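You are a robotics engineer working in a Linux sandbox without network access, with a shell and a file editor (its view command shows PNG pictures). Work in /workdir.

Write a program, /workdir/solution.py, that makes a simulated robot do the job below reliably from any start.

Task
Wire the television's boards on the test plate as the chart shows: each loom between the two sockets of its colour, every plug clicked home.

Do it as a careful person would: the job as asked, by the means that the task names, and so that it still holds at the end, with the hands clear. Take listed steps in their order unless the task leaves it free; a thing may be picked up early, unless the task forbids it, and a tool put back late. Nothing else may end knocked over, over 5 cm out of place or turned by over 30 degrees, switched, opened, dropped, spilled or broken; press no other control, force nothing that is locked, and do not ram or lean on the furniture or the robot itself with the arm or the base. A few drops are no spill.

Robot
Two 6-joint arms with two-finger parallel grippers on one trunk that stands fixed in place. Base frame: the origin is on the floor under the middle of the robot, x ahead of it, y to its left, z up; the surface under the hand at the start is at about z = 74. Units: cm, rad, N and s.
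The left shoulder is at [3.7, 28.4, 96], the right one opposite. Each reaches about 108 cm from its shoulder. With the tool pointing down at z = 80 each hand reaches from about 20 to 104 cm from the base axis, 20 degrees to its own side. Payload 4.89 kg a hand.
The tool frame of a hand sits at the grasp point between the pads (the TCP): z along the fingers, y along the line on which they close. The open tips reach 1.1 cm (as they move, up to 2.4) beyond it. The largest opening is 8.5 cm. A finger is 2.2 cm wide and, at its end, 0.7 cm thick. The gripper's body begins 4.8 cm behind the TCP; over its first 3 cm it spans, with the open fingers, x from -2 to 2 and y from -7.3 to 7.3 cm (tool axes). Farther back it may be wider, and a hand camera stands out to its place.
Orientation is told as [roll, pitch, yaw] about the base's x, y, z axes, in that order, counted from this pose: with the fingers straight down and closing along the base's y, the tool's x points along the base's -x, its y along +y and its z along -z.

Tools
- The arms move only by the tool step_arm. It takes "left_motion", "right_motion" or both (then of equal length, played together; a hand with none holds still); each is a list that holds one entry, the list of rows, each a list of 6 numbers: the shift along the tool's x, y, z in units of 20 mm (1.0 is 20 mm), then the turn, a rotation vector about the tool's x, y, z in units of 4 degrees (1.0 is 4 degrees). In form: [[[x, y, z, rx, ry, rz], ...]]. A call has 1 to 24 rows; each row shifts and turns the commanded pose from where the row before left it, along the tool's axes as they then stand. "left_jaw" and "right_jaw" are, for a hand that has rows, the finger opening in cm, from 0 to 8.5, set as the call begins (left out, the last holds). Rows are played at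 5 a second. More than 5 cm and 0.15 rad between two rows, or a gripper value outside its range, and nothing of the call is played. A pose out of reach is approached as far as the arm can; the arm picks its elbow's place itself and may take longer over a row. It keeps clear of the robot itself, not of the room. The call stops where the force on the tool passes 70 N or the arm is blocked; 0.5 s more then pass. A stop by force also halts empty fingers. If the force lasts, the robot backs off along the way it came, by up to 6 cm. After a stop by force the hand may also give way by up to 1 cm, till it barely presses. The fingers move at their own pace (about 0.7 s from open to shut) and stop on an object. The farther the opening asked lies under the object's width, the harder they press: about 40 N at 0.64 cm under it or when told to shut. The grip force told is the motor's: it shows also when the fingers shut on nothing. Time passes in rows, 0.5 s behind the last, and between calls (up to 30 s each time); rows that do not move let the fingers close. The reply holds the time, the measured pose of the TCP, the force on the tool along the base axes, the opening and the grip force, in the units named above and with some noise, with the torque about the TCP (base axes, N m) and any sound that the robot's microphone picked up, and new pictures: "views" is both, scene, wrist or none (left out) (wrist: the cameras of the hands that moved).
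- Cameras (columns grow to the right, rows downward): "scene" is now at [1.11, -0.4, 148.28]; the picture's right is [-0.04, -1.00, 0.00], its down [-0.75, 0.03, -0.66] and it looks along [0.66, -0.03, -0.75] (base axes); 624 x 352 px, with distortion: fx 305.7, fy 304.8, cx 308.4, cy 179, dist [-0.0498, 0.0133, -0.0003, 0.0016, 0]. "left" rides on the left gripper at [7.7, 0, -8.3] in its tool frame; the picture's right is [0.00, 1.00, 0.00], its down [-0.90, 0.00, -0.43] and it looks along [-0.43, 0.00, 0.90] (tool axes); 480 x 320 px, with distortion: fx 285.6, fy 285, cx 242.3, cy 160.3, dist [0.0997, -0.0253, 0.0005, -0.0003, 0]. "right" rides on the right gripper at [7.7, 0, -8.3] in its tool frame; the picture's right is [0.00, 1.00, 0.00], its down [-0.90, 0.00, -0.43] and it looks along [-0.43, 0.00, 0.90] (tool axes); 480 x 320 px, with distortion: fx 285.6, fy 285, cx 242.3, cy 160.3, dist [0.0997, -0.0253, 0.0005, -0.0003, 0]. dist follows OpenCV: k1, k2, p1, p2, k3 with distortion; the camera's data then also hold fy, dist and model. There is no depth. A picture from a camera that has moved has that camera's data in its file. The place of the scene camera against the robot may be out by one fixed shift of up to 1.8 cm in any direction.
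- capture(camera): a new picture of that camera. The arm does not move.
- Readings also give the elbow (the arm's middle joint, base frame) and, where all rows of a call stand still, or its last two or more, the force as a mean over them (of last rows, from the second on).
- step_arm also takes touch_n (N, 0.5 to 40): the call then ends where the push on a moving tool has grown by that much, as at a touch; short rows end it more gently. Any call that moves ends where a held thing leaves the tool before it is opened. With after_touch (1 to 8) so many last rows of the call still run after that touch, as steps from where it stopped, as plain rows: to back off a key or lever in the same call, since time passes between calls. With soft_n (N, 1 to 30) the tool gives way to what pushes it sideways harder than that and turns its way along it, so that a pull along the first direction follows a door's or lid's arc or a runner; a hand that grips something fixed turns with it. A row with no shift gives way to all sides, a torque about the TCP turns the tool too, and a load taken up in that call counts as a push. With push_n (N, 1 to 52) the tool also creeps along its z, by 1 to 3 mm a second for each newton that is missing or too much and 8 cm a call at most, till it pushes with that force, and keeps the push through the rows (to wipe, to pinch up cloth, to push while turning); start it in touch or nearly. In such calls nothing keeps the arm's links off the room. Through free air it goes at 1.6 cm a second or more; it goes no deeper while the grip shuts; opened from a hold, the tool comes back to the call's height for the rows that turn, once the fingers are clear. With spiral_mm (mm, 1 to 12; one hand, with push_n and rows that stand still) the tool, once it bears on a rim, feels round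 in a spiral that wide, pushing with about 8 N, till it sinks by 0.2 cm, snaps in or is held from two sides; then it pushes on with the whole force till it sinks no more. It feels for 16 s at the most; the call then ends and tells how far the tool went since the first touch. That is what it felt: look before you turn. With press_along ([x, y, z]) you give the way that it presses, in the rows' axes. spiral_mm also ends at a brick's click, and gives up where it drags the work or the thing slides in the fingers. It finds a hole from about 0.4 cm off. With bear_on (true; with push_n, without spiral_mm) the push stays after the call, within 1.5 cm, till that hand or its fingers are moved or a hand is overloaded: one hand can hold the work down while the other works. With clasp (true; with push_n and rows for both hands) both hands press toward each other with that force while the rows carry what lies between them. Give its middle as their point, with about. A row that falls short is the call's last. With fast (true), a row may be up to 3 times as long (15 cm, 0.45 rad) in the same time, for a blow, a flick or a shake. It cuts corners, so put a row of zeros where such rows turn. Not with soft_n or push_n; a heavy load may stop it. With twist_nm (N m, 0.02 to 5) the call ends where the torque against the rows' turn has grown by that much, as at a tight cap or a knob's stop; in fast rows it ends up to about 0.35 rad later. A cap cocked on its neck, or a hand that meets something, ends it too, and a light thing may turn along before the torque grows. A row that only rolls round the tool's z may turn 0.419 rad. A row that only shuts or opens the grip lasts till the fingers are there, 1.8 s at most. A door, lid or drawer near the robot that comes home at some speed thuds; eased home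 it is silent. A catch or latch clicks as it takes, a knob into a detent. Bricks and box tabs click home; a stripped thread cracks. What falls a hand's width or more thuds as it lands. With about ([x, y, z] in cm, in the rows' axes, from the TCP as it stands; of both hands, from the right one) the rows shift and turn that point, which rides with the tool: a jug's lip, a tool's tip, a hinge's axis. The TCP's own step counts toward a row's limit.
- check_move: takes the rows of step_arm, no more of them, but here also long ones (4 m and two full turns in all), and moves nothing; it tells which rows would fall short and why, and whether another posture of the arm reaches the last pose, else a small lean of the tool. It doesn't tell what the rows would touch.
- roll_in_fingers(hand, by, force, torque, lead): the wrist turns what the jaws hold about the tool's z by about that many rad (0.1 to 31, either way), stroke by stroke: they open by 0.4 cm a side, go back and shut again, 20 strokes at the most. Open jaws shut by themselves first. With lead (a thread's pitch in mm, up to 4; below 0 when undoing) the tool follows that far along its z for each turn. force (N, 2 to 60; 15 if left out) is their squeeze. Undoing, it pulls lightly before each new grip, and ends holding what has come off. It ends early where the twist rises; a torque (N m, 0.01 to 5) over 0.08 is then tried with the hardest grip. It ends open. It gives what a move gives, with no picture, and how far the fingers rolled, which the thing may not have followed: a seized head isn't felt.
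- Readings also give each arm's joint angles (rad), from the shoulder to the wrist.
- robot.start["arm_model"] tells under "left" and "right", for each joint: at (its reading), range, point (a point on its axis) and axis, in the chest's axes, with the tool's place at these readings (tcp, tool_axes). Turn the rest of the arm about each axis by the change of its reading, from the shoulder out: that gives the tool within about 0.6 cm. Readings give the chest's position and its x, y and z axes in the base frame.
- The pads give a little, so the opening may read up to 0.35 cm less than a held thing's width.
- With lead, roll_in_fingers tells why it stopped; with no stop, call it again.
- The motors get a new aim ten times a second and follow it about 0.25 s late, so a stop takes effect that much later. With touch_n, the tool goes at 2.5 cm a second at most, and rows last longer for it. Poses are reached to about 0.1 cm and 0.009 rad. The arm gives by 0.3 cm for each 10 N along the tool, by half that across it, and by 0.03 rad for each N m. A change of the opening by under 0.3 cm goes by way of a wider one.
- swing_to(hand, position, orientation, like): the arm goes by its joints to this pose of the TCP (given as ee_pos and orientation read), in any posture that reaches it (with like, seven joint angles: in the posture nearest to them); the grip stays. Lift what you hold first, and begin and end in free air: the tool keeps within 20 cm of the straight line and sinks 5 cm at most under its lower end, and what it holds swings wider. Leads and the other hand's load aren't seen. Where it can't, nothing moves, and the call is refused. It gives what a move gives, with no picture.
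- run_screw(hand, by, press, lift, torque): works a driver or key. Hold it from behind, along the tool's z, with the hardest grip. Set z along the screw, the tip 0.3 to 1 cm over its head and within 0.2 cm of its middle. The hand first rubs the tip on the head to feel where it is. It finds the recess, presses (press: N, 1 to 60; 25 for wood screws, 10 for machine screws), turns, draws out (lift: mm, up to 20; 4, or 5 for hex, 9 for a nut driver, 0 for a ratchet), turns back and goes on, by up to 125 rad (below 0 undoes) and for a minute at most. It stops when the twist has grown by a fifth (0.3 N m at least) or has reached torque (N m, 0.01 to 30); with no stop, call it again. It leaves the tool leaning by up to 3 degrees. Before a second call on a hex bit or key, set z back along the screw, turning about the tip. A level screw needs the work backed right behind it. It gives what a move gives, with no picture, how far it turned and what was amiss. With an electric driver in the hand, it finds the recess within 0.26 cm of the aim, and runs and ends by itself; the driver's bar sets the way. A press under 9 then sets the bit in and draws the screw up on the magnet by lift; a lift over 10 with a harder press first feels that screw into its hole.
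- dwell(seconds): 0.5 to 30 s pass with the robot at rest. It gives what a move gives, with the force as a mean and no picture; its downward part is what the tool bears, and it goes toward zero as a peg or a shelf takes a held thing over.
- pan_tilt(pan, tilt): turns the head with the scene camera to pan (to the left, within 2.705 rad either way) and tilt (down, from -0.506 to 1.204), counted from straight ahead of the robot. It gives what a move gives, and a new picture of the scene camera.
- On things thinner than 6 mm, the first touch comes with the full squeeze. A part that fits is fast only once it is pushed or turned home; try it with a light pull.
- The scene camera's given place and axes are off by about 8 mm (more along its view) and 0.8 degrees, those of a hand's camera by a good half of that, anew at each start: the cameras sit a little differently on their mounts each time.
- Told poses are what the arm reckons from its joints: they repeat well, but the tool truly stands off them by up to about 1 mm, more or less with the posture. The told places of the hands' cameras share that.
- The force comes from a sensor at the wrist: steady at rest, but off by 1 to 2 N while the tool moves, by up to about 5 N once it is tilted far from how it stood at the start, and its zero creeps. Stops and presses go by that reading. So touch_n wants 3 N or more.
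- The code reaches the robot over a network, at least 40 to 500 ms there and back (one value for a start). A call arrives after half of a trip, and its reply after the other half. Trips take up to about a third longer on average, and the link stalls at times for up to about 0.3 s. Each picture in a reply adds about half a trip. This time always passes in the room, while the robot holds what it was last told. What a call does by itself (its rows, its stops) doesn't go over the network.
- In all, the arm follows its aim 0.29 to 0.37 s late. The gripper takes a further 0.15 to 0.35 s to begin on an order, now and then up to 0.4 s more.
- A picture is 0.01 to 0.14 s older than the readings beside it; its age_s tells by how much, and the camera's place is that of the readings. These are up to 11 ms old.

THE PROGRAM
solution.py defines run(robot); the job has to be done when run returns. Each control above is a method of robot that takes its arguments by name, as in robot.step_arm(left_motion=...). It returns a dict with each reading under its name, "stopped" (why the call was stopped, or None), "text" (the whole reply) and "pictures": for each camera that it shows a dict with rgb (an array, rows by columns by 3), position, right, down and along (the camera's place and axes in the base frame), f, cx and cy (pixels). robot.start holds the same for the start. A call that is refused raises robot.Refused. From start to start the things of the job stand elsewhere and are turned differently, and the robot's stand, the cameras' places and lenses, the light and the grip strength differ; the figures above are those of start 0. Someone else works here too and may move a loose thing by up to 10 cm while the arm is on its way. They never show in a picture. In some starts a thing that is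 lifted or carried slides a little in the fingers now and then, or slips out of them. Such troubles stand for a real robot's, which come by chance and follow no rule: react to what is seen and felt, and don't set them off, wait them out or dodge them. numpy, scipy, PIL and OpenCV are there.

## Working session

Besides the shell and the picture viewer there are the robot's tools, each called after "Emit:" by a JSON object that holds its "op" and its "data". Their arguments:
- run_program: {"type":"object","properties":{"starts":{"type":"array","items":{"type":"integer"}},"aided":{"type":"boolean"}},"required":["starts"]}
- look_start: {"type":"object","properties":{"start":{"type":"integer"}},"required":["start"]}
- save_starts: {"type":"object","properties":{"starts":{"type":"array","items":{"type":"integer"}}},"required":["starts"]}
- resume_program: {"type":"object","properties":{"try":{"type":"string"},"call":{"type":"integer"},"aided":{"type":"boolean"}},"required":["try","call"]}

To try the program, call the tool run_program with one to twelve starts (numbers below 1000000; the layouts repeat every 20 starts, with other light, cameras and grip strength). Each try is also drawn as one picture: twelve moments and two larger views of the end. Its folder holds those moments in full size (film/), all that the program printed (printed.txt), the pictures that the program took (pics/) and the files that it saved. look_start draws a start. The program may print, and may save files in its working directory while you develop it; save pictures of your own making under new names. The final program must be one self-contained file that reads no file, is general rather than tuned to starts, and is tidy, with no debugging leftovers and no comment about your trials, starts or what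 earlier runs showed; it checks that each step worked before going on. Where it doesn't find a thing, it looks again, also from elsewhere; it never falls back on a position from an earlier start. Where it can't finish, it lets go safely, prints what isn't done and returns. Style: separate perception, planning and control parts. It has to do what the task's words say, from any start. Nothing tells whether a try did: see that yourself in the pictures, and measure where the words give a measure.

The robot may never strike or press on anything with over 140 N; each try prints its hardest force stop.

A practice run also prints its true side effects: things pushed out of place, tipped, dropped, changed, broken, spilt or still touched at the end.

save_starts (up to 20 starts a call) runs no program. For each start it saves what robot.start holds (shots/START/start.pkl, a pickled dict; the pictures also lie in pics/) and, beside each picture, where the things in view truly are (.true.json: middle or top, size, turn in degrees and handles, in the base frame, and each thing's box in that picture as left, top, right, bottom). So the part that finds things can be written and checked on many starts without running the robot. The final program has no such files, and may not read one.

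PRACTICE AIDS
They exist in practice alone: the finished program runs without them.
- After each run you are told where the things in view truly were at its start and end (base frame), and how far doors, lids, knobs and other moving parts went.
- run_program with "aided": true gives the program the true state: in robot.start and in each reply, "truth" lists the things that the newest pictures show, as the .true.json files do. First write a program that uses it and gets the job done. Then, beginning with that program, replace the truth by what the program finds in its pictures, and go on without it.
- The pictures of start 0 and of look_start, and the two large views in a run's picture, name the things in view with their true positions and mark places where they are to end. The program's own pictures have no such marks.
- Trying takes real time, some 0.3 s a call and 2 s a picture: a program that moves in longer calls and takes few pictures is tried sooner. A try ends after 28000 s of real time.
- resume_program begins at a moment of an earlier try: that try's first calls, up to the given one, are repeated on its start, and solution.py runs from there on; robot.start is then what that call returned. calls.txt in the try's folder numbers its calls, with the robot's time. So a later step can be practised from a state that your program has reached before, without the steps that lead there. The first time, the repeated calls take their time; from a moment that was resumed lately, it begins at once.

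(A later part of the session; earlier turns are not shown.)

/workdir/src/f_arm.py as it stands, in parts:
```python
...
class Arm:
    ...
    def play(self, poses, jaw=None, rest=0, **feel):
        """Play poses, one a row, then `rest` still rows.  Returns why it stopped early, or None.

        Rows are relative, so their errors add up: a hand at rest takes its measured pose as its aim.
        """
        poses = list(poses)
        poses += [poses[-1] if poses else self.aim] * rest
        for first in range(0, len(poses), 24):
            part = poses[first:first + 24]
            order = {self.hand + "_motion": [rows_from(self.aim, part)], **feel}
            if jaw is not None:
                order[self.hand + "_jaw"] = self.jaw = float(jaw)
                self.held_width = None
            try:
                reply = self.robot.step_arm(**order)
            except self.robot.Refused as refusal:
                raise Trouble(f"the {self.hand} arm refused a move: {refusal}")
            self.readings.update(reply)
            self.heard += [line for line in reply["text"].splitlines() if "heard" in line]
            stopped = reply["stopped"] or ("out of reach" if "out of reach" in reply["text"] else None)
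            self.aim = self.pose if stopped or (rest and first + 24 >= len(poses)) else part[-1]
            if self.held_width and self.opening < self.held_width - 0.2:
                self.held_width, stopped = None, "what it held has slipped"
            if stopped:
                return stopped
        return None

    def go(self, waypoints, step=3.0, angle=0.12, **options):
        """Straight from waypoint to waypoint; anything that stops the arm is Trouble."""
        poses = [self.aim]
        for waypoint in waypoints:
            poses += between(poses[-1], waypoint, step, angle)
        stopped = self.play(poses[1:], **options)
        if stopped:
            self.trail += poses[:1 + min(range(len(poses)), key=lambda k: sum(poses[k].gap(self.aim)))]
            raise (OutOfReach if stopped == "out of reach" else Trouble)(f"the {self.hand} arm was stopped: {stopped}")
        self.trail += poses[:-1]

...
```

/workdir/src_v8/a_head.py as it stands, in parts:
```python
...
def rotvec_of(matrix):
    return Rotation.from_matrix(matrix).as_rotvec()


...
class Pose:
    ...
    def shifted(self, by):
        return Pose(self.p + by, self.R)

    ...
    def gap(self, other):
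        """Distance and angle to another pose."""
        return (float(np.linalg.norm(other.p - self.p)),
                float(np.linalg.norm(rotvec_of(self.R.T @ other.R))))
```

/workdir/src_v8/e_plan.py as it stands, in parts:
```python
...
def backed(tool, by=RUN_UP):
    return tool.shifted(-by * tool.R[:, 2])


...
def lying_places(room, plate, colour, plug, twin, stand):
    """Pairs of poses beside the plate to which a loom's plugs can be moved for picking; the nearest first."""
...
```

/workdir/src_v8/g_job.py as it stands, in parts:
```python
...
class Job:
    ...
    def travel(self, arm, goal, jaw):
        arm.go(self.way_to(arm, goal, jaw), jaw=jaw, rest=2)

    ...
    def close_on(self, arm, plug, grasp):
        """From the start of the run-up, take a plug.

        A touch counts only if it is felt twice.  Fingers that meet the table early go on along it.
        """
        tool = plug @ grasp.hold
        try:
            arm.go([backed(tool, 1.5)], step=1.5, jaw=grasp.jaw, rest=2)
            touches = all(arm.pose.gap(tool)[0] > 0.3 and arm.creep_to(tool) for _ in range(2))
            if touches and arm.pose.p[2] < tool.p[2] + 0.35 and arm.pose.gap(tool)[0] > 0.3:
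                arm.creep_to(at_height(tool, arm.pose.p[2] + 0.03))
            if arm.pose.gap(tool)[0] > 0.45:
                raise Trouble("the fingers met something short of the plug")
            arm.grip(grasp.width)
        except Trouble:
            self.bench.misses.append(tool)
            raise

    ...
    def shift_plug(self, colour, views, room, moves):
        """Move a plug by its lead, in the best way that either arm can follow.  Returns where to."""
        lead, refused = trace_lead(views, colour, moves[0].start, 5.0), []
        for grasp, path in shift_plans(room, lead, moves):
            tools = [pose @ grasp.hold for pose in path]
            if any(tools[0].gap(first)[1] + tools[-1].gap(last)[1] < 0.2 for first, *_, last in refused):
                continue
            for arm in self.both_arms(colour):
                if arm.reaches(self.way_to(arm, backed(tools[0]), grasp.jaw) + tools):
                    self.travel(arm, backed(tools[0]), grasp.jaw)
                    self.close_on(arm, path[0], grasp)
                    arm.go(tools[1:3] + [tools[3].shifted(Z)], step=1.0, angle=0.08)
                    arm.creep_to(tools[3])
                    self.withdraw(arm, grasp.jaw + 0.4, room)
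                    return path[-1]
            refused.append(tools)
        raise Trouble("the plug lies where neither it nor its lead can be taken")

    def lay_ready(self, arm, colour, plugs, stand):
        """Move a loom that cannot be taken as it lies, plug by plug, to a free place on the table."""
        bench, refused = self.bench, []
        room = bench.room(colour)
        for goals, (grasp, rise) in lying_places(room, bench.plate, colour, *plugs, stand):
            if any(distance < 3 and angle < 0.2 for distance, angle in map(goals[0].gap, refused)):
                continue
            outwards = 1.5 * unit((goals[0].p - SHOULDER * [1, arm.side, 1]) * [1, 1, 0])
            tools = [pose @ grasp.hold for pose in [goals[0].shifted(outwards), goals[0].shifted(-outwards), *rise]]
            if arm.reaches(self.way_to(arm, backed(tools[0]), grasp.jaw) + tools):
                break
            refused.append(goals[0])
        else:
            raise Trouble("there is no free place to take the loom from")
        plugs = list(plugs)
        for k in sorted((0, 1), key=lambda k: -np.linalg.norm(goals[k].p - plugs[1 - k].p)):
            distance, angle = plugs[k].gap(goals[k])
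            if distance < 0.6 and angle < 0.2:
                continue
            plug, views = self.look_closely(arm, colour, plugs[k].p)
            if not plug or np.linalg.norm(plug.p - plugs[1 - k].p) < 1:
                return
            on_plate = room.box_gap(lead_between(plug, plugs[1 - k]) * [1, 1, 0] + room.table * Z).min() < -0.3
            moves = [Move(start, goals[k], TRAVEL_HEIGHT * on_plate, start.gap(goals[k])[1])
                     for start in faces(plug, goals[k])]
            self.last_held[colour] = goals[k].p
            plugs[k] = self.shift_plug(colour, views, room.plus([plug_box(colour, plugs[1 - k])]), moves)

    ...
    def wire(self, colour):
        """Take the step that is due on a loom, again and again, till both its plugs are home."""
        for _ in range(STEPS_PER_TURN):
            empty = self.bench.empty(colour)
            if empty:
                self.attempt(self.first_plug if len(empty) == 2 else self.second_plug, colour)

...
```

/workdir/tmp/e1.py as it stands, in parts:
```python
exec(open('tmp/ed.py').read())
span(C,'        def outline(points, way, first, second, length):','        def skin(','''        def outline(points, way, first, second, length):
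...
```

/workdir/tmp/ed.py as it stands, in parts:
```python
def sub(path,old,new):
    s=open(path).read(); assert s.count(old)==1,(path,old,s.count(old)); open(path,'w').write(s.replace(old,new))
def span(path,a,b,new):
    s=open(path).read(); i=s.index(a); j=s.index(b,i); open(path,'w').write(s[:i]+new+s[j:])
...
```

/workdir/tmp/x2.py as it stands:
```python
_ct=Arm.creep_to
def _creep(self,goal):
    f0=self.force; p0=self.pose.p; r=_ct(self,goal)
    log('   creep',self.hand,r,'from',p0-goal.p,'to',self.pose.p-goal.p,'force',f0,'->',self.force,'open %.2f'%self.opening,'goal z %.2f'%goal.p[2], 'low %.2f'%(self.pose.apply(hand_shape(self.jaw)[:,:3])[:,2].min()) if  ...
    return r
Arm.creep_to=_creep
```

```bash
cd /workdir && python3 - <<'E'
exec(open('tmp/ed.py').read())
sub(J,'''        """From the start of the run-up, take a plug.

        A touch counts only if it is felt twice.  Fingers that meet the table early go on along it.
        """
        tool = plug @ grasp.hold
        try:
''','''        """Go to the start of the run-up, unless the hand is about there, and take a plug.

        A touch counts only if it is felt twice.  Fingers that meet the table early go on along it.
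        """
        tool = plug @ grasp.hold
        try:
            distance, angle = arm.aim.gap(backed(tool))
            if distance > 4 or angle > 0.5:
                self.travel(arm, backed(tool), grasp.jaw)
''')
sub(J,'''        bench, refused = self.bench, []
        room = bench.room(colour)
        for goals, (grasp, rise) in lying_places(room, bench.plate, colour, *plugs, stand):
            if any(distance < 3 and angle < 0.2 for distance, angle in map(goals[0].gap, refused)):
                continue
''','''        bench, refused = self.bench, []
        room = bench.room(colour)
        for goals, (grasp, rise) in lying_places(room, bench.plate, colour, *plugs, stand):
            due = [k for k in (0, 1) if not plugs[k].near(goals[k], 0.6, 0.2)]
            if not due or any(goals[0].near(place, 3, 0.2) for place in refused):
                continue
''')
sub(J,'''        for k in sorted((0, 1), key=lambda k: -np.linalg.norm(goals[k].p - plugs[1 - k].p)):
            distance, angle = plugs[k].gap(goals[k])
            if distance < 0.6 and angle < 0.2:
                continue
''','''        for k in sorted(due, key=lambda k: -np.linalg.norm(goals[k].p - plugs[1 - k].p)):
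''')
sub(J,'''            distance, angle = arm.aim.gap(backed(tool))
            if distance > 4 or angle > 0.5:
''','''            if not arm.aim.near(backed(tool), 4, 0.5):
''')
sub(H,'''                float(np.linalg.norm(rotvec_of(self.R.T @ other.R))))
''','''                float(np.linalg.norm(rotvec_of(self.R.T @ other.R))))

    def near(self, other, distance, angle):
        return bool(np.all(np.less(self.gap(other), (distance, angle))))
''')
sub(J,'''        """Take the step that is due on a loom, again and again, till both its plugs are home."""
''','''        """Starting afresh, take the step that is due on a loom, again and again, till both its plugs are home."""
        self.bench.misses.clear()
''')
sub(J,'''                    self.travel(arm, backed(tools[0]), grasp.jaw)
                    self.close_on(arm, path[0], grasp)
                    arm.go(tools[1:3] + [tools[3].shifted(Z)], step=1.0, angle=0.08)
''','''                    self.travel(arm, backed(tools[0]), grasp.jaw)
                    self.close_on(arm, path[0], grasp)
                    arm.go(tools[1:3] + [tools[3].shifted(Z)], step=1.0, angle=0.08, rest=2)
''')
E
diff -r src_v8 src; grep -n "\.gap(" src/c_plug.py src/g_job.py | head -30
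```

```text
diff -r src_v8/a_head.py src/a_head.py
107a108,110
>     def near(self, other, distance, angle):
>         return bool(np.all(np.less(self.gap(other), (distance, angle))))
> 
diff -r src_v8/f_arm.py src/f_arm.py
51c51,54
<         """Play poses, one a row, then `rest` still rows.  Returns why it stopped early, or None."""
---
>         """Play poses, one a row, then `rest` still rows.  Returns why it stopped early, or None.
> 
>         Rows are relative, so their errors add up: a hand at rest takes its measured pose as its aim.
>         """
67c70
<             self.aim = self.pose if stopped or "push_n" in feel else part[-1]
---
>             self.aim = self.pose if stopped or (rest and first + 24 >= len(poses)) else part[-1]
115c118
<         """Feel for the hole under the held thing and press it in.  Returns whether it clicked."""
---
>         """Feel for the hole under the held thing, press it in and, once it clicks, right down.  Returns whether so."""
117,118c120,125
<         self.play([], rest=5, push_n=22, spiral_mm=spiral_mm, press_along=[float(v) for v in self.aim.R.T @ -Z])
<         return any("snap" in sound or "click" in sound for sound in self.heard[before:])
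---
>         press = dict(rest=5, push_n=22, press_along=[float(v) for v in self.aim.R.T @ -Z])
>         self.play([], spiral_mm=spiral_mm, **press)
>         clicked = any("snap" in sound or "click" in sound for sound in self.heard[before:])
>         if clicked:
>             self.play([], **press)
>         return clicked
diff -r src_v8/g_job.py src/g_job.py
225c225
<         """From the start of the run-up, take a plug.
---
>         """Go to the start of the run-up, unless the hand is about there, and take a plug.
230a231,232
>             if not arm.aim.near(backed(tool), 4, 0.5):
>                 self.travel(arm, backed(tool), grasp.jaw)
279c281
<                     arm.go(tools[1:3] + [tools[3].shifted(Z)], step=1.0, angle=0.08)
---
>                     arm.go(tools[1:3] + [tools[3].shifted(Z)], step=1.0, angle=0.08, rest=2)
291c293,294
<             if any(distance < 3 and angle < 0.2 for distance, angle in map(goals[0].gap, refused)):
---
>             due = [k for k in (0, 1) if not plugs[k].near(goals[k], 0.6, 0.2)]
>             if not due or any(goals[0].near(place, 3, 0.2) for place in refused):
301,304c304
<         for k in sorted((0, 1), key=lambda k: -np.linalg.norm(goals[k].p - plugs[1 - k].p)):
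<             distance, angle = plugs[k].gap(goals[k])
<             if distance < 0.6 and angle < 0.2:
<                 continue
---
>         for k in sorted(due, key=lambda k: -np.linalg.norm(goals[k].p - plugs[1 - k].p)):
460c460,461
<         """Take the step that is due on a loom, again and again, till both its plugs are home."""
---
>         """Starting afresh, take the step that is due on a loom, again and again, till both its plugs are home."""
>         self.bench.misses.clear()
src/g_job.py:79:        if arm.aim.gap(spot)[0] > 1:
src/g_job.py:234:            touches = all(arm.pose.gap(tool)[0] > 0.3 and arm.creep_to(tool) for _ in range(2))
src/g_job.py:235:            if touches and arm.pose.p[2] < tool.p[2] + 0.35 and arm.pose.gap(tool)[0] > 0.3:
src/g_job.py:237:            if arm.pose.gap(tool)[0] > 0.45:
src/g_job.py:275:            if any(tools[0].gap(first)[1] + tools[-1].gap(last)[1] < 0.2 for first, *_, last in refused):
src/g_job.py:309:            moves = [Move(start, goals[k], TRAVEL_HEIGHT * on_plate, start.gap(goals[k])[1])
```

```bash
cd /workdir && python3 - <<'E'
exec(open('tmp/ed.py').read())
span(A,'''            self.aim = self.pose if stopped or (rest''','''    def go(self''','''            if self.held_width and self.opening < self.held_width - 0.2:
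                self.held_width, stopped = None, "what it held has slipped"
            self.aim = self.pose if stopped else part[-1]
            if stopped:
                return stopped
        if rest:
            self.aim = self.pose
        return None

''')
E
sed -n 48,82p src/f_arm.py; ./build.sh dev.py tmp/x2.py; awk 'length>120' src/*.py
```

```text
        return "short" not in reply["text"]

    def play(self, poses, jaw=None, rest=0, **feel):
        """Play poses, one a row, then `rest` still rows.  Returns why it stopped early, or None.

        Rows are relative, so their errors add up: a hand at rest takes its measured pose as its aim.
        """
        poses = list(poses)
        poses += [poses[-1] if poses else self.aim] * rest
        for first in range(0, len(poses), 24):
            part = poses[first:first + 24]
            order = {self.hand + "_motion": [rows_from(self.aim, part)], **feel}
            if jaw is not None:
                order[self.hand + "_jaw"] = self.jaw = float(jaw)
                self.held_width = None
            try:
                reply = self.robot.step_arm(**order)
            except self.robot.Refused as refusal:
                raise Trouble(f"the {self.hand} arm refused a move: {refusal}")
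            self.readings.update(reply)
            self.heard += [line for line in reply["text"].splitlines() if "heard" in line]
            stopped = reply["stopped"] or ("out of reach" if "out of reach" in reply["text"] else None)
            if self.held_width and self.opening < self.held_width - 0.2:
                self.held_width, stopped = None, "what it held has slipped"
            self.aim = self.pose if stopped else part[-1]
            if stopped:
                return stopped
        if rest:
            self.aim = self.pose
        return None

    def go(self, waypoints, step=3.0, angle=0.12, **options):
        """Straight from waypoint to waypoint; anything that stops the arm is Trouble."""
        poses = [self.aim]
        for waypoint in waypoints:
```

Emit:
{"op": "run_program", "data": {"starts": [180,179,31407,178,163,167,7300,177,166,161,172,5200], "aided": true}}

```text
start 180: the program ran to its end; ended at 581 s after 317 calls; force stops 0; side effects: none; picture: runs/075_start180/film.png
truly, at the start (base frame, cm): red loom middle [61.7, 23.3, 74.3]; red plug middle [61.9, 14.7, 74.5], turned -59.0 degrees; red plug middle [66.3, 16.0, 74.5], turned -121.0 degrees; yellow loom middle [75.0, 21.7, 74.3]; yellow plug middle [74.2, 13.1, 74.5], turned 69.0 degrees; yellow plug middle [78.7, 13.9, 74.5], turned 116.0 degrees; blue loom middle [70.9, -42.6, 74.3]; blue plug middle [68.6, -34.3, 74.5], turned 84.0 degrees; blue plug middle [73.2, -34.3, 74.5], turned 102.0 degrees; green loom middle [60.2, -30.0, 75.0]; green plug middle [53.9, -24.5, 74.5], turned 149.0 degrees; green plug middle [57.7, -21.9, 74.5], turned 164.0 degrees; orange loom middle [86.3, -47.6, 74.3]; orange plug middle [82.0, -40.2, 74.5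], turned 26.0 degrees; orange plug middle [86.4, -39.0, 74.5], turned -101.0 degrees
truly, at the end (base frame, cm): red loom middle [66.5, -7.7, 85.3]; red plug middle [66.0, -3.0, 77.3], turned -179.0 degrees; red plug middle [66.0, -11.5, 77.2], turned 179.0 degrees; yellow loom middle [78.1, 1.6, 84.6]; yellow plug middle [74.7, -3.0, 77.2], turned -179.0 degrees; yellow plug middle [82.9, 3.0, 77.3], turned -179.0 degrees; blue loom middle [74.1, -11.8, 84.3]; blue plug middle [78.5, -11.5, 77.2], turned 179.0 degrees; blue plug middle [71.0, -16.5, 77.2], turned -180.0 degrees; green loom middle [72.4, -21.4, 84.7]; green plug middle [66.0, -21.5, 77.3], turned 178.0 degrees; green plug middle [79.0, -20.0, 77.3], turned 179.0 degrees; orange loom middle [73.4, -28.6, 84.9]; orange plug middle [68.5, -26.8, 77.2], turned 180.0 degrees; orange plug middle [78.0, -27.0, 77.3], turned 180.0 degrees
All five looms are wired.

start 179: the program ran to its end; ended at 616 s after 312 calls; force stops 0; side effects: none; picture: runs/075_start179/film.png
truly, at the start (base frame, cm): red loom middle [58.8, 42.5, 74.3]; red plug middle [53.1, 36.1, 74.5], turned -102.0 degrees; red plug middle [57.2, 34.1, 74.5], turned -165.0 degrees; yellow loom middle [72.0, 44.7, 74.3]; yellow plug middle [66.2, 38.4, 74.5], turned 32.0 degrees; yellow plug middle [70.3, 36.3, 74.5], turned 80.0 degrees; blue loom middle [64.9, -25.0, 74.3]; blue plug middle [63.0, -16.6, 74.5], turned 81.0 degrees; blue plug middle [67.6, -16.9, 74.5], turned 99.0 degrees; green loom middle [52.9, -22.1, 74.3]; green plug middle [47.5, -15.5, 74.5], turned -47.0 degrees; green plug middle [51.7, -13.6, 74.5], turned -79.0 degrees; orange loom middle [86.8, -18.7, 74.3]; orange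 plug middle [82.2, -11.5, 74.5], turned 28.0 degrees; orange plug middle [86.6, -10.2, 74.5], turned -99.0 degrees; wiring chart middle [87.9, 17.4, 87.3], turned -93.0 degrees
truly, at the end (base frame, cm): red loom middle [56.3, 12.3, 85.4]; red plug middle [56.0, 17.0, 77.2], turned -180.0 degrees; red plug middle [56.0, 8.5, 77.3], turned -180.0 degrees; yellow loom middle [68.4, 21.4, 84.6]; yellow plug middle [64.7, 17.0, 77.2], turned -179.0 degrees; yellow plug middle [72.9, 23.0, 77.2], turned 180.0 degrees; blue loom middle [63.9, 8.5, 83.8]; blue plug middle [68.5, 8.5, 77.2], turned 180.0 degrees; blue plug middle [61.0, 3.5, 77.3], turned -180.0 degrees; green loom middle [62.9, -1.7, 84.8]; green plug middle [56.0, -1.5, 77.4], turned 179.0 degrees; green plug middle [69.0, 0.0, 77.3], turned 178.0 degrees; orange loom middle [63.6, -8.5, 84.8]; orange plug middle [58.5, -6.8, 77.2], turned -180.0 degrees; orange plug middle [68.0, -7.0, 77.2], turned 179.0 degrees; screen cloth middle [75.9, 62.8, 75.3], its own corners [[64.1, 52.4, 74.1], [85.2, 52.4, 74.1], [86.9, 72.1, 74.4], [65.1, 72.6, 74.2]], 43% lying open
All five looms are wired.

start 31407: the program ran to its end; ended at 2426 s after 2463 calls; force stops 0; side effects: none; picture: runs/075_start31407/film.png
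truly, at the start (base frame, cm): red loom middle [62.4, 31.9, 74.3]; red plug middle [61.9, 23.4, 74.5], turned -63.0 degrees; red plug middle [66.4, 24.4, 74.5], turned -126.0 degrees; yellow loom middle [80.8, 31.2, 74.3]; yellow plug middle [76.4, 23.9, 74.5], turned 43.0 degrees; yellow plug middle [80.8, 22.6, 74.5], turned 91.0 degrees; blue loom middle [80.0, -35.5, 74.3]; blue plug middle [75.3, -28.4, 74.5], turned 102.0 degrees; blue plug middle [79.6, -26.9, 74.5], turned 120.0 degrees; green loom middle [63.5, -21.9, 74.3]; green plug middle [57.5, -15.8, 74.5], turned -43.0 degrees; green plug middle [61.5, -13.6, 74.5], turned -75.0 degrees; orange loom middle [91.9, -33.6, 74.3]; orange plug middle [92.6, -25.0, 74.5], turned -9.0 degrees; orange plug middle [96.9, -26.6, 74.5], turned -136.0 degrees
truly, at the end (base frame, cm): red loom middle [51.6, 33.7, 74.3]; red plug middle [55.4, 33.6, 74.5], turned 21.0 degrees; red plug middle [56.8, 25.4, 74.5], turned -99.0 degrees; yellow loom middle [83.4, 11.5, 84.6]; blue loom middle [79.4, -1.8, 84.4]; blue plug middle [83.5, -1.5, 77.3], turned -180.0 degrees; blue plug middle [76.0, -6.5, 77.2], turned -180.0 degrees; green loom middle [77.9, -12.2, 84.6]; orange loom middle [78.5, -18.5, 84.9]; orange plug middle [73.5, -16.8, 77.2], turned 180.0 degrees; orange plug middle [83.0, -17.0, 77.2], turned 180.0 degrees
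the plug lies where neither it nor its lead can be taken
red: the plug lies where neither it nor its lead can be taken
red: the plug lies where neither it nor its lead can be taken
red: the plug lies where neither it nor its lead can be taken
red: the plug lies where neither it nor its lead can be taken
red: the plug lies where neither it nor its lead can be taken
red: the plug lies where neither it nor its lead can be taken
red: the plug lies where neither it nor its lead can be taken
red: the plug lies where neither it nor its lead can be taken
red: the plug lies where neither it nor its lead can be taken
red: the plug lies where neither it nor its lead can be taken
red: the plug lies where neither it nor its lead can be taken
red: the plug lies where neither it nor its lead can be taken
red: the plug lies where neither it nor its lead can be taken
red: the plug lies where neither it nor its lead can be taken
red: the plug lies where neither it nor its lead can be taken
red: the plug lies where neither it nor its lead can be taken
red: the plug lies where neither it nor its lead can be taken
red: the plug lies where neither it nor its lead can be taken
red: the plug lies where neither it nor its lead can be taken
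red: the plug lies where neither it nor its lead can be taken
red: the plug lies where neither it nor its lead can be taken
red: the plug lies where neither it nor its lead can be taken
red: the plug lies where neither it nor its lead can be taken
red: the plug lies where neither it nor its lead can be taken
red: the plug lies where neither it nor its lead can be taken
red: the plug lies where neither it nor its lead can be taken
red: the plug lies where neither it nor its lead can be taken
red: the plug lies where neither it nor its lead can be taken
red: the plug lies where neither it nor its lead can be taken
red: the plug lies where neither it nor its lead can be taken
red: the plug lies where neither it nor its lead can be taken
red: the plug lies where neither it nor its lead can be taken
red: the plug lies where neither it nor its lead can be taken
red: the plug lies where neither it nor its lead can be taken
red: the plug lies where neither it nor its lead can be taken
red: the plug lies where neither it nor its lead can be taken
red: the plug lies where neither it nor its lead can be taken
red: the plug lies where neither it nor its lead can be taken
red: the plug lies where neither it nor its lead can be taken
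Not done, the looms: red

start 178: the program ran to its end; ended at 717 s after 368 calls; force stops 0; side effects: none; picture: runs/075_start178/film.png
truly, at the start (base frame, cm): red loom middle [57.3, 38.0, 74.3]; red plug middle [53.5, 30.3, 74.5], turned 65.0 degrees; red plug middle [57.2, 29.8, 74.5], turned -58.0 degrees; yellow loom middle [67.6, 36.1, 74.3]; yellow plug middle [69.6, 28.2, 74.5], turned -79.0 degrees; yellow plug middle [74.0, 29.7, 74.5], turned 129.0 degrees; blue loom middle [70.5, -32.4, 74.4]; blue plug middle [70.1, -23.9, 74.6], turned 76.0 degrees; blue plug middle [73.0, -24.5, 74.5], turned 76.0 degrees; green loom middle [64.8, -28.6, 74.5]; green plug middle [58.0, -22.9, 74.5], turned 54.0 degrees; green plug middle [62.1, -20.8, 74.5], turned 34.0 degrees; orange loom middle [84.1, -26.7, 74.3]; orange plug middle [78.0, -20.7, 74.5], turned 41.0 degrees; orange plug middle [81.9, -18.4, 74.5], turned -86.0 degrees; screen cloth middle [80.9, 57.8, 75.3], its own corners [[69.1, 47.4, 74.1], [90.2, 47.4, 74.1], [91.9, 67.1, 74.4], [70.1, 67.6, 74.2]], 43% lying open
truly, at the end (base frame, cm): red loom middle [61.3, 7.2, 85.3]; red plug middle [61.0, 12.0, 77.2], turned -179.0 degrees; red plug middle [61.0, 3.5, 77.2], turned -180.0 degrees; yellow loom middle [73.1, 16.7, 84.5]; yellow plug middle [69.7, 12.0, 77.3], turned -179.0 degrees; yellow plug middle [77.9, 18.0, 77.3], turned -179.0 degrees; blue loom middle [69.2, 3.1, 84.5]; blue plug middle [73.5, 3.5, 77.2], turned 179.0 degrees; blue plug middle [66.0, -1.5, 77.2], turned -180.0 degrees; green loom middle [67.8, -7.1, 84.7]; green plug middle [61.0, -6.5, 77.2], turned -178.0 degrees; green plug middle [74.0, -5.0, 77.3], turned 179.0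 degrees; orange loom middle [68.3, -13.5, 84.9]; orange plug middle [63.5, -11.8, 77.2], turned -180.0 degrees; orange plug middle [72.9, -12.0, 77.3], turned 179.0 degrees
yellow: the left arm was stopped: what it held has slipped
All five looms are wired.

start 163: the program ran to its end; ended at 660 s after 325 calls; force stops 0; side effects: none; picture: runs/075_start163/film.png
truly, at the start (base frame, cm): red loom middle [58.5, 35.0, 74.3]; red plug middle [55.3, 27.0, 74.5], turned -82.0 degrees; red plug middle [59.8, 26.5, 74.5], turned -145.0 degrees; yellow loom middle [76.2, 41.4, 74.3]; yellow plug middle [72.5, 33.7, 74.5], turned 48.0 degrees; yellow plug middle [77.0, 32.9, 74.5], turned 96.0 degrees; blue loom middle [68.7, -27.5, 74.3]; blue plug middle [66.0, -19.4, 74.5], turned 86.0 degrees; blue plug middle [70.6, -19.1, 74.5], turned 105.0 degrees; green loom middle [55.1, -15.6, 74.3]; green plug middle [51.7, -7.8, 74.5], turned -63.0 degrees; green plug middle [56.3, -7.1, 74.5], turned -95.0 degrees; orange loom middle [92.4, -29.6, 74.3]; orange plug middle [86.7, -23.2, 74.5], turned 37.0 degrees; orange plug middle [90.8, -21.2, 74.5], turned -90.0 degrees
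truly, at the end (base frame, cm): red loom middle [66.3, 7.3, 85.3]; red plug middle [66.0, 12.0, 77.2], turned -180.0 degrees; red plug middle [66.0, 3.5, 77.2], turned -179.0 degrees; yellow loom middle [78.3, 16.5, 84.6]; yellow plug middle [74.7, 12.0, 77.2], turned -179.0 degrees; yellow plug middle [82.9, 18.0, 77.2], turned -179.0 degrees; blue loom middle [73.8, 3.5, 83.8]; blue plug middle [78.5, 3.5, 77.2], turned -179.0 degrees; blue plug middle [71.0, -1.5, 77.2], turned -179.0 degrees; green loom middle [72.8, -7.3, 84.6]; green plug middle [66.0, -6.5, 77.3], turned -180.0 degrees; green plug middle [79.0, -5.0, 77.3], turned 179.0 degrees; orange loom middle [73.6, -13.6, 84.8]; orange plug middle [68.5, -11.8, 77.2], turned -179.0 degrees; orange plug middle [78.0, -12.0, 77.2], turned 179.0 degrees
All five looms are wired.

start 167: the program ran to its end; ended at 588 s after 314 calls; force stops 0; side effects: none; picture: runs/075_start167/film.png
truly, at the start (base frame, cm): red loom middle [62.4, 31.9, 74.3]; red plug middle [61.9, 23.4, 74.5], turned -63.0 degrees; red plug middle [66.4, 24.4, 74.5], turned -126.0 degrees; yellow loom middle [80.8, 31.2, 74.3]; yellow plug middle [76.4, 23.9, 74.5], turned 43.0 degrees; yellow plug middle [80.8, 22.6, 74.5], turned 91.0 degrees; blue loom middle [80.0, -35.5, 74.3]; blue plug middle [75.3, -28.4, 74.5], turned 102.0 degrees; blue plug middle [79.6, -26.9, 74.5], turned 120.0 degrees; green loom middle [63.5, -21.9, 74.3]; green plug middle [57.5, -15.8, 74.5], turned -43.0 degrees; green plug middle [61.5, -13.6, 74.5], turned -75.0 degrees; orange loom middle [91.9, -33.6, 74.3]; orange plug middle [92.6, -25.0, 74.5], turned -9.0 degrees; orange plug middle [96.9, -26.6,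 74.5], turned -136.0 degrees
truly, at the end (base frame, cm): red loom middle [71.2, 2.3, 85.4]; red plug middle [71.0, 7.0, 77.2], turned -179.0 degrees; red plug middle [71.0, -1.5, 77.3], turned -179.0 degrees; yellow loom middle [83.3, 11.5, 84.6]; yellow plug middle [79.7, 7.0, 77.2], turned -180.0 degrees; yellow plug middle [87.9, 13.0, 77.2], turned -178.0 degrees; blue loom middle [79.2, -1.9, 84.4]; blue plug middle [83.5, -1.5, 77.2], turned 179.0 degrees; blue plug middle [76.0, -6.5, 77.2], turned -179.0 degrees; green loom middle [77.9, -12.2, 84.6]; green plug middle [71.0, -11.5, 77.2], turned 180.0 degrees; green plug middle [84.0, -10.0, 77.2], turned 180.0 degrees; orange loom middle [78.9, -18.1, 85.0]; orange plug middle [73.5, -16.8, 77.2], turned -180.0 degrees; orange plug middle [83.1, -16.9, 77.4], turned 179.0 degrees
All five looms are wired.

start 7300: the program ran to its end; ended at 840 s after 409 calls; force stops 0; side effects: none; picture: runs/075_start7300/film.png
truly, at the start (base frame, cm): red loom middle [61.7, 23.3, 74.3]; red plug middle [61.9, 14.7, 74.5], turned -59.0 degrees; red plug middle [66.3, 16.0, 74.5], turned -121.0 degrees; yellow loom middle [75.0, 21.7, 74.3]; yellow plug middle [74.2, 13.1, 74.5], turned 69.0 degrees; yellow plug middle [78.7, 13.9, 74.5], turned 116.0 degrees; blue loom middle [70.9, -42.6, 74.3]; blue plug middle [68.6, -34.3, 74.5], turned 84.0 degrees; blue plug middle [73.2, -34.3, 74.5], turned 102.0 degrees; green loom middle [60.2, -30.0, 75.0]; green plug middle [53.9, -24.5, 74.5], turned 149.0 degrees; green plug middle [57.7, -21.9, 74.5], turned 164.0 degrees; orange loom middle [86.3, -47.6, 74.3]; orange plug middle [82.0, -40.2, 74.5], turned 26.0 degrees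; orange plug middle [86.4, -39.0, 74.5], turned -101.0 degrees
truly, at the end (base frame, cm): red loom middle [66.5, -7.8, 85.3]; red plug middle [66.0, -3.0, 77.2], turned -179.0 degrees; red plug middle [66.0, -11.5, 77.2], turned -179.0 degrees; yellow loom middle [78.2, 1.6, 84.6]; yellow plug middle [74.7, -3.0, 77.2], turned -180.0 degrees; yellow plug middle [82.9, 3.0, 77.3], turned 180.0 degrees; blue loom middle [74.1, -11.6, 84.3]; blue plug middle [78.5, -11.5, 77.2], turned 180.0 degrees; blue plug middle [71.0, -16.5, 77.3], turned -179.0 degrees; green loom middle [72.4, -21.5, 84.6]; green plug middle [66.0, -21.4, 77.3], turned 180.0 degrees; green plug middle [79.0, -20.0, 77.3], turned 179.0 degrees; orange loom middle [73.5, -28.6, 84.9]; orange plug middle [68.5, -26.8, 77.2], turned -179.0 degrees; orange plug middle [78.0, -27.0, 77.3], turned 179.0 degrees
green: the fingers shut to 0.00 cm on a width of 1.00 cm
green: the fingers shut to 0.00 cm on a width of 1.00 cm
green: the fingers shut to 0.00 cm on a width of 1.00 cm
green: the fingers shut to 0.00 cm on a width of 1.50 cm
All five looms are wired.

start 177: the program ran to its end; ended at 524 s after 274 calls; force stops 0; side effects: none; picture: runs/075_start177/film.png
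truly, at the start (base frame, cm): red loom middle [56.6, 38.7, 74.3]; red plug middle [55.2, 30.2, 74.5], turned -70.0 degrees; red plug middle [59.8, 30.7, 74.5], turned -133.0 degrees; yellow loom middle [81.0, 42.9, 74.3]; yellow plug middle [76.2, 35.8, 74.5], turned 40.0 degrees; yellow plug middle [80.6, 34.4, 74.5], turned 87.0 degrees; blue loom middle [76.8, -24.0, 74.3]; blue plug middle [72.6, -16.5, 74.5], turned 97.0 degrees; blue plug middle [77.0, -15.4, 74.5], turned 116.0 degrees; green loom middle [59.9, -21.0, 74.3]; green plug middle [53.1, -15.7, 74.5], turned -35.0 degrees; green plug middle [56.8, -13.0, 74.5], turned -67.0 degrees; orange loom middle [89.8, -26.2, 74.3]; orange plug middle [86.3, -18.4, 74.5], turned 20.0 degrees; orange plug middle [90.8, -17.7, 74.5], turned -107.0 degrees
truly, at the end (base frame, cm): red loom middle [66.2, 12.3, 85.4]; red plug middle [66.0, 17.0, 77.2], turned -180.0 degrees; red plug middle [66.0, 8.5, 77.3], turned 180.0 degrees; yellow loom middle [78.2, 21.5, 84.6]; yellow plug middle [74.7, 17.0, 77.3], turned 178.0 degrees; yellow plug middle [82.9, 23.0, 77.3], turned -180.0 degrees; blue loom middle [74.1, 8.2, 84.3]; blue plug middle [78.5, 8.5, 77.3], turned 180.0 degrees; blue plug middle [71.0, 3.5, 77.2], turned -179.0 degrees; green loom middle [72.9, -2.2, 84.6]; green plug middle [66.0, -1.5, 77.2], turned 180.0 degrees; green plug middle [79.0, 0.0, 77.2], turned 180.0 degrees; orange loom middle [73.6, -8.5, 84.9]; orange plug middle [68.5, -6.8, 77.2], turned 179.0 degrees; orange plug middle [78.0, -7.0, 77.2], turned 178.0 degrees
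All five looms are wired.

start 166: the program ran to its end; ended at 628 s after 311 calls; force stops 0; side effects: none; picture: runs/075_start166/film.png
truly, at the start (base frame, cm): red loom middle [53.0, 30.4, 74.3]; red plug middle [51.0, 22.0, 74.5], turned -74.0 degrees; red plug middle [55.6, 22.2, 74.5], turned -136.0 degrees; yellow loom middle [77.3, 32.1, 74.3]; yellow plug middle [72.4, 25.0, 74.5], turned 39.0 degrees; yellow plug middle [76.8, 23.5, 74.5], turned 87.0 degrees; blue loom middle [66.6, -31.9, 74.3]; blue plug middle [64.4, -23.6, 74.5], turned 82.0 degrees; blue plug middle [69.0, -23.6, 74.5], turned 101.0 degrees; green loom middle [49.0, -25.6, 74.3]; green plug middle [48.6, -17.0, 74.5], turned -85.0 degrees; green plug middle [53.1, -18.0, 74.5], turned -117.0 degrees; orange loom middle [83.0, -34.5, 74.3]; orange plug middle [80.5, -26.3, 74.5], turned 12.0 degrees; orange plug middle [85.2, -26.2, 74.5], turned -115.0 degrees
truly, at the end (base frame, cm): red loom middle [61.6, 2.3, 85.3]; red plug middle [61.0, 7.0, 77.2], turned -179.0 degrees; red plug middle [61.0, -1.5, 77.2], turned -179.0 degrees; yellow loom middle [73.3, 11.5, 84.6]; yellow plug middle [69.7, 7.0, 77.2], turned -179.0 degrees; yellow plug middle [77.9, 13.0, 77.2], turned -179.0 degrees; blue loom middle [69.0, -1.6, 84.3]; blue plug middle [73.5, -1.5, 77.2], turned -180.0 degrees; blue plug middle [66.0, -6.5, 77.3], turned -180.0 degrees; green loom middle [67.9, -12.3, 84.6]; green plug middle [61.0, -11.5, 77.3], turned 180.0 degrees; green plug middle [74.0, -10.0, 77.2], turned 179.0 degrees; orange loom middle [68.4, -18.6, 84.9]; orange plug middle [63.5, -16.8, 77.3], turned 180.0 degrees; orange plug middle [73.0, -17.0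, 77.3], turned 180.0 degrees; screen cloth middle [80.9, 52.8, 75.3], its own corners [[69.1, 42.4, 74.1], [90.2, 42.4, 74.1], [91.9, 62.1, 74.4], [70.1, 62.6, 74.2]], 43% lying open
All five looms are wired.

start 161: the program ran to its end; ended at 607 s after 313 calls; force stops 0; side effects: none; picture: runs/075_start161/film.png
truly, at the start (base frame, cm): red loom middle [61.8, 37.7, 74.3]; red plug middle [58.2, 29.9, 74.5], turned -85.0 degrees; red plug middle [62.8, 29.2, 74.5], turned -148.0 degrees; yellow loom middle [75.7, 35.4, 74.3]; yellow plug middle [73.7, 27.1, 74.5], turned 60.0 degrees; yellow plug middle [78.2, 27.2, 74.5], turned 108.0 degrees; blue loom middle [73.8, -30.8, 74.3]; blue plug middle [72.2, -22.4, 74.5], turned 79.0 degrees; blue plug middle [76.8, -22.7, 74.5], turned 97.0 degrees; green loom middle [66.1, -29.6, 74.3]; green plug middle [62.1, -22.1, 74.5], turned -59.0 degrees; green plug middle [66.6, -21.0, 74.5], turned -91.0 degrees; orange loom middle [87.9, -27.1, 74.3]; orange plug middle [81.5, -21.4, 74.5], turned 45.0 degrees; orange plug middle [85.3, -18.9, 74.5], turned -82.0 degrees
truly, at the end (base frame, cm): red loom middle [66.1, 7.3, 85.4]; red plug middle [66.0, 12.0, 77.3], turned -179.0 degrees; red plug middle [66.0, 3.5, 77.2], turned 180.0 degrees; yellow loom middle [78.2, 16.6, 84.6]; yellow plug middle [74.7, 12.0, 77.3], turned -178.0 degrees; yellow plug middle [82.9, 18.0, 77.2], turned -178.0 degrees; blue loom middle [74.0, 3.4, 84.2]; blue plug middle [78.5, 3.5, 77.2], turned 180.0 degrees; blue plug middle [71.0, -1.5, 77.3], turned -180.0 degrees; green loom middle [73.0, -7.3, 84.6]; green plug middle [66.0, -6.5, 77.3], turned -180.0 degrees; green plug middle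 [79.0, -5.0, 77.2], turned 179.0 degrees; orange loom middle [73.5, -13.5, 84.9]; orange plug middle [68.5, -11.8, 77.2], turned 180.0 degrees; orange plug middle [78.0, -12.0, 77.2], turned 180.0 degrees
All five looms are wired.

start 172: the program ran to its end; ended at 601 s after 310 calls; force stops 0; side effects: none; picture: runs/075_start172/film.png
truly, at the start (base frame, cm): red loom middle [57.5, 41.3, 74.3]; red plug middle [54.2, 33.3, 74.5], turned -83.0 degrees; red plug middle [58.8, 32.8, 74.5], turned -146.0 degrees; yellow loom middle [81.6, 41.7, 74.3]; yellow plug middle [80.2, 33.2, 74.5], turned 64.0 degrees; yellow plug middle [84.8, 33.7, 74.5], turned 112.0 degrees; blue loom middle [67.2, -27.1, 74.3]; blue plug middle [65.0, -18.8, 74.5], turned 83.0 degrees; blue plug middle [69.6, -18.9, 74.5], turned 102.0 degrees; green loom middle [53.5, -25.7, 74.3]; green plug middle [55.5, -17.4, 74.5], turned -100.0 degrees; green plug middle [59.5, -19.6, 74.5], turned -132.0 degrees; orange loom middle [78.4, -26.9, 74.3]; orange plug middle [77.4, -18.4, 74.5], turned 3.0 degrees; orange plug middle [81.9, -19.1, 74.5], turned -124.0 degrees
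truly, at the end (base frame, cm): red loom middle [61.4, 12.3, 85.3]; red plug middle [61.0, 17.0, 77.2], turned -180.0 degrees; red plug middle [61.0, 8.5, 77.2], turned -179.0 degrees; yellow loom middle [73.4, 21.4, 84.6]; yellow plug middle [69.7, 17.0, 77.2], turned -180.0 degrees; yellow plug middle [77.9, 23.0, 77.2], turned 179.0 degrees; blue loom middle [68.9, 8.4, 83.9]; blue plug middle [73.5, 8.5, 77.2], turned -180.0 degrees; blue plug middle [66.0, 3.5, 77.3], turned -179.0 degrees; green loom middle [67.8, -2.3, 84.6]; green plug middle [61.0, -1.5, 77.2], turned 178.0 degrees; green plug middle [74.0, 0.0, 77.3], turned 178.0 degrees; orange loom middle [68.5, -8.5, 84.9]; orange plug middle [63.5, -6.8, 77.2], turned 179.0 degrees; orange plug middle [73.0, -7.0, 77.2], turned 179.0 degrees
All five looms are wired.

start 5200: the program ran to its end; ended at 673 s after 342 calls; force stops 0; side effects: none; picture: runs/075_start5200/film.png
truly, at the start (base frame, cm): red loom middle [61.7, 23.3, 74.3]; red plug middle [61.9, 14.7, 74.5], turned -59.0 degrees; red plug middle [66.3, 16.0, 74.5], turned -121.0 degrees; yellow loom middle [75.0, 21.7, 74.3]; yellow plug middle [74.2, 13.1, 74.5], turned 69.0 degrees; yellow plug middle [78.7, 13.9, 74.5], turned 116.0 degrees; blue loom middle [70.9, -42.6, 74.3]; blue plug middle [68.6, -34.3, 74.5], turned 84.0 degrees; blue plug middle [73.2, -34.3, 74.5], turned 102.0 degrees; green loom middle [60.2, -30.0, 75.0]; green plug middle [53.9, -24.5, 74.5], turned 149.0 degrees; green plug middle [57.7, -21.9, 74.5], turned 164.0 degrees; orange loom middle [86.3, -47.6, 74.3]; orange plug middle [82.0, -40.2, 74.5], turned 26.0 degrees; orange plug middle [86.4, -39.0, 74.5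], turned -101.0 degrees; screen cloth middle [85.9, 42.8, 75.3], its own corners [[74.1, 32.4, 74.1], [95.2, 32.4, 74.1], [96.9, 52.1, 74.4], [75.1, 52.6, 74.2]], 43% lying open
truly, at the end (base frame, cm): red loom middle [67.0, -7.7, 85.3]; red plug middle [66.0, -3.0, 77.3], turned -179.0 degrees; red plug middle [66.0, -11.5, 77.2], turned -180.0 degrees; yellow loom middle [78.3, 1.6, 84.6]; yellow plug middle [74.7, -3.0, 77.2], turned -180.0 degrees; yellow plug middle [82.9, 3.0, 77.2], turned 179.0 degrees; blue loom middle [73.8, -11.5, 83.8]; blue plug middle [78.5, -11.5, 77.2], turned 180.0 degrees; blue plug middle [71.0, -16.5, 77.3], turned -179.0 degrees; green loom middle [72.4, -21.3, 84.7]; green plug middle [66.0, -21.5, 77.3], turned 178.0 degrees; green plug middle [79.0, -20.0, 77.3], turned -180.0 degrees; orange loom middle [73.5, -28.6, 84.8]; orange plug middle [68.5, -26.8, 77.2], turned 180.0 degrees; orange plug middle [78.0, -27.0, 77.2], turned -180.0 degrees
blue: the right arm was stopped: what it held has slipped
green: the fingers shut to 1.63 cm on a width of 1.50 cm
All five looms are wired.
```

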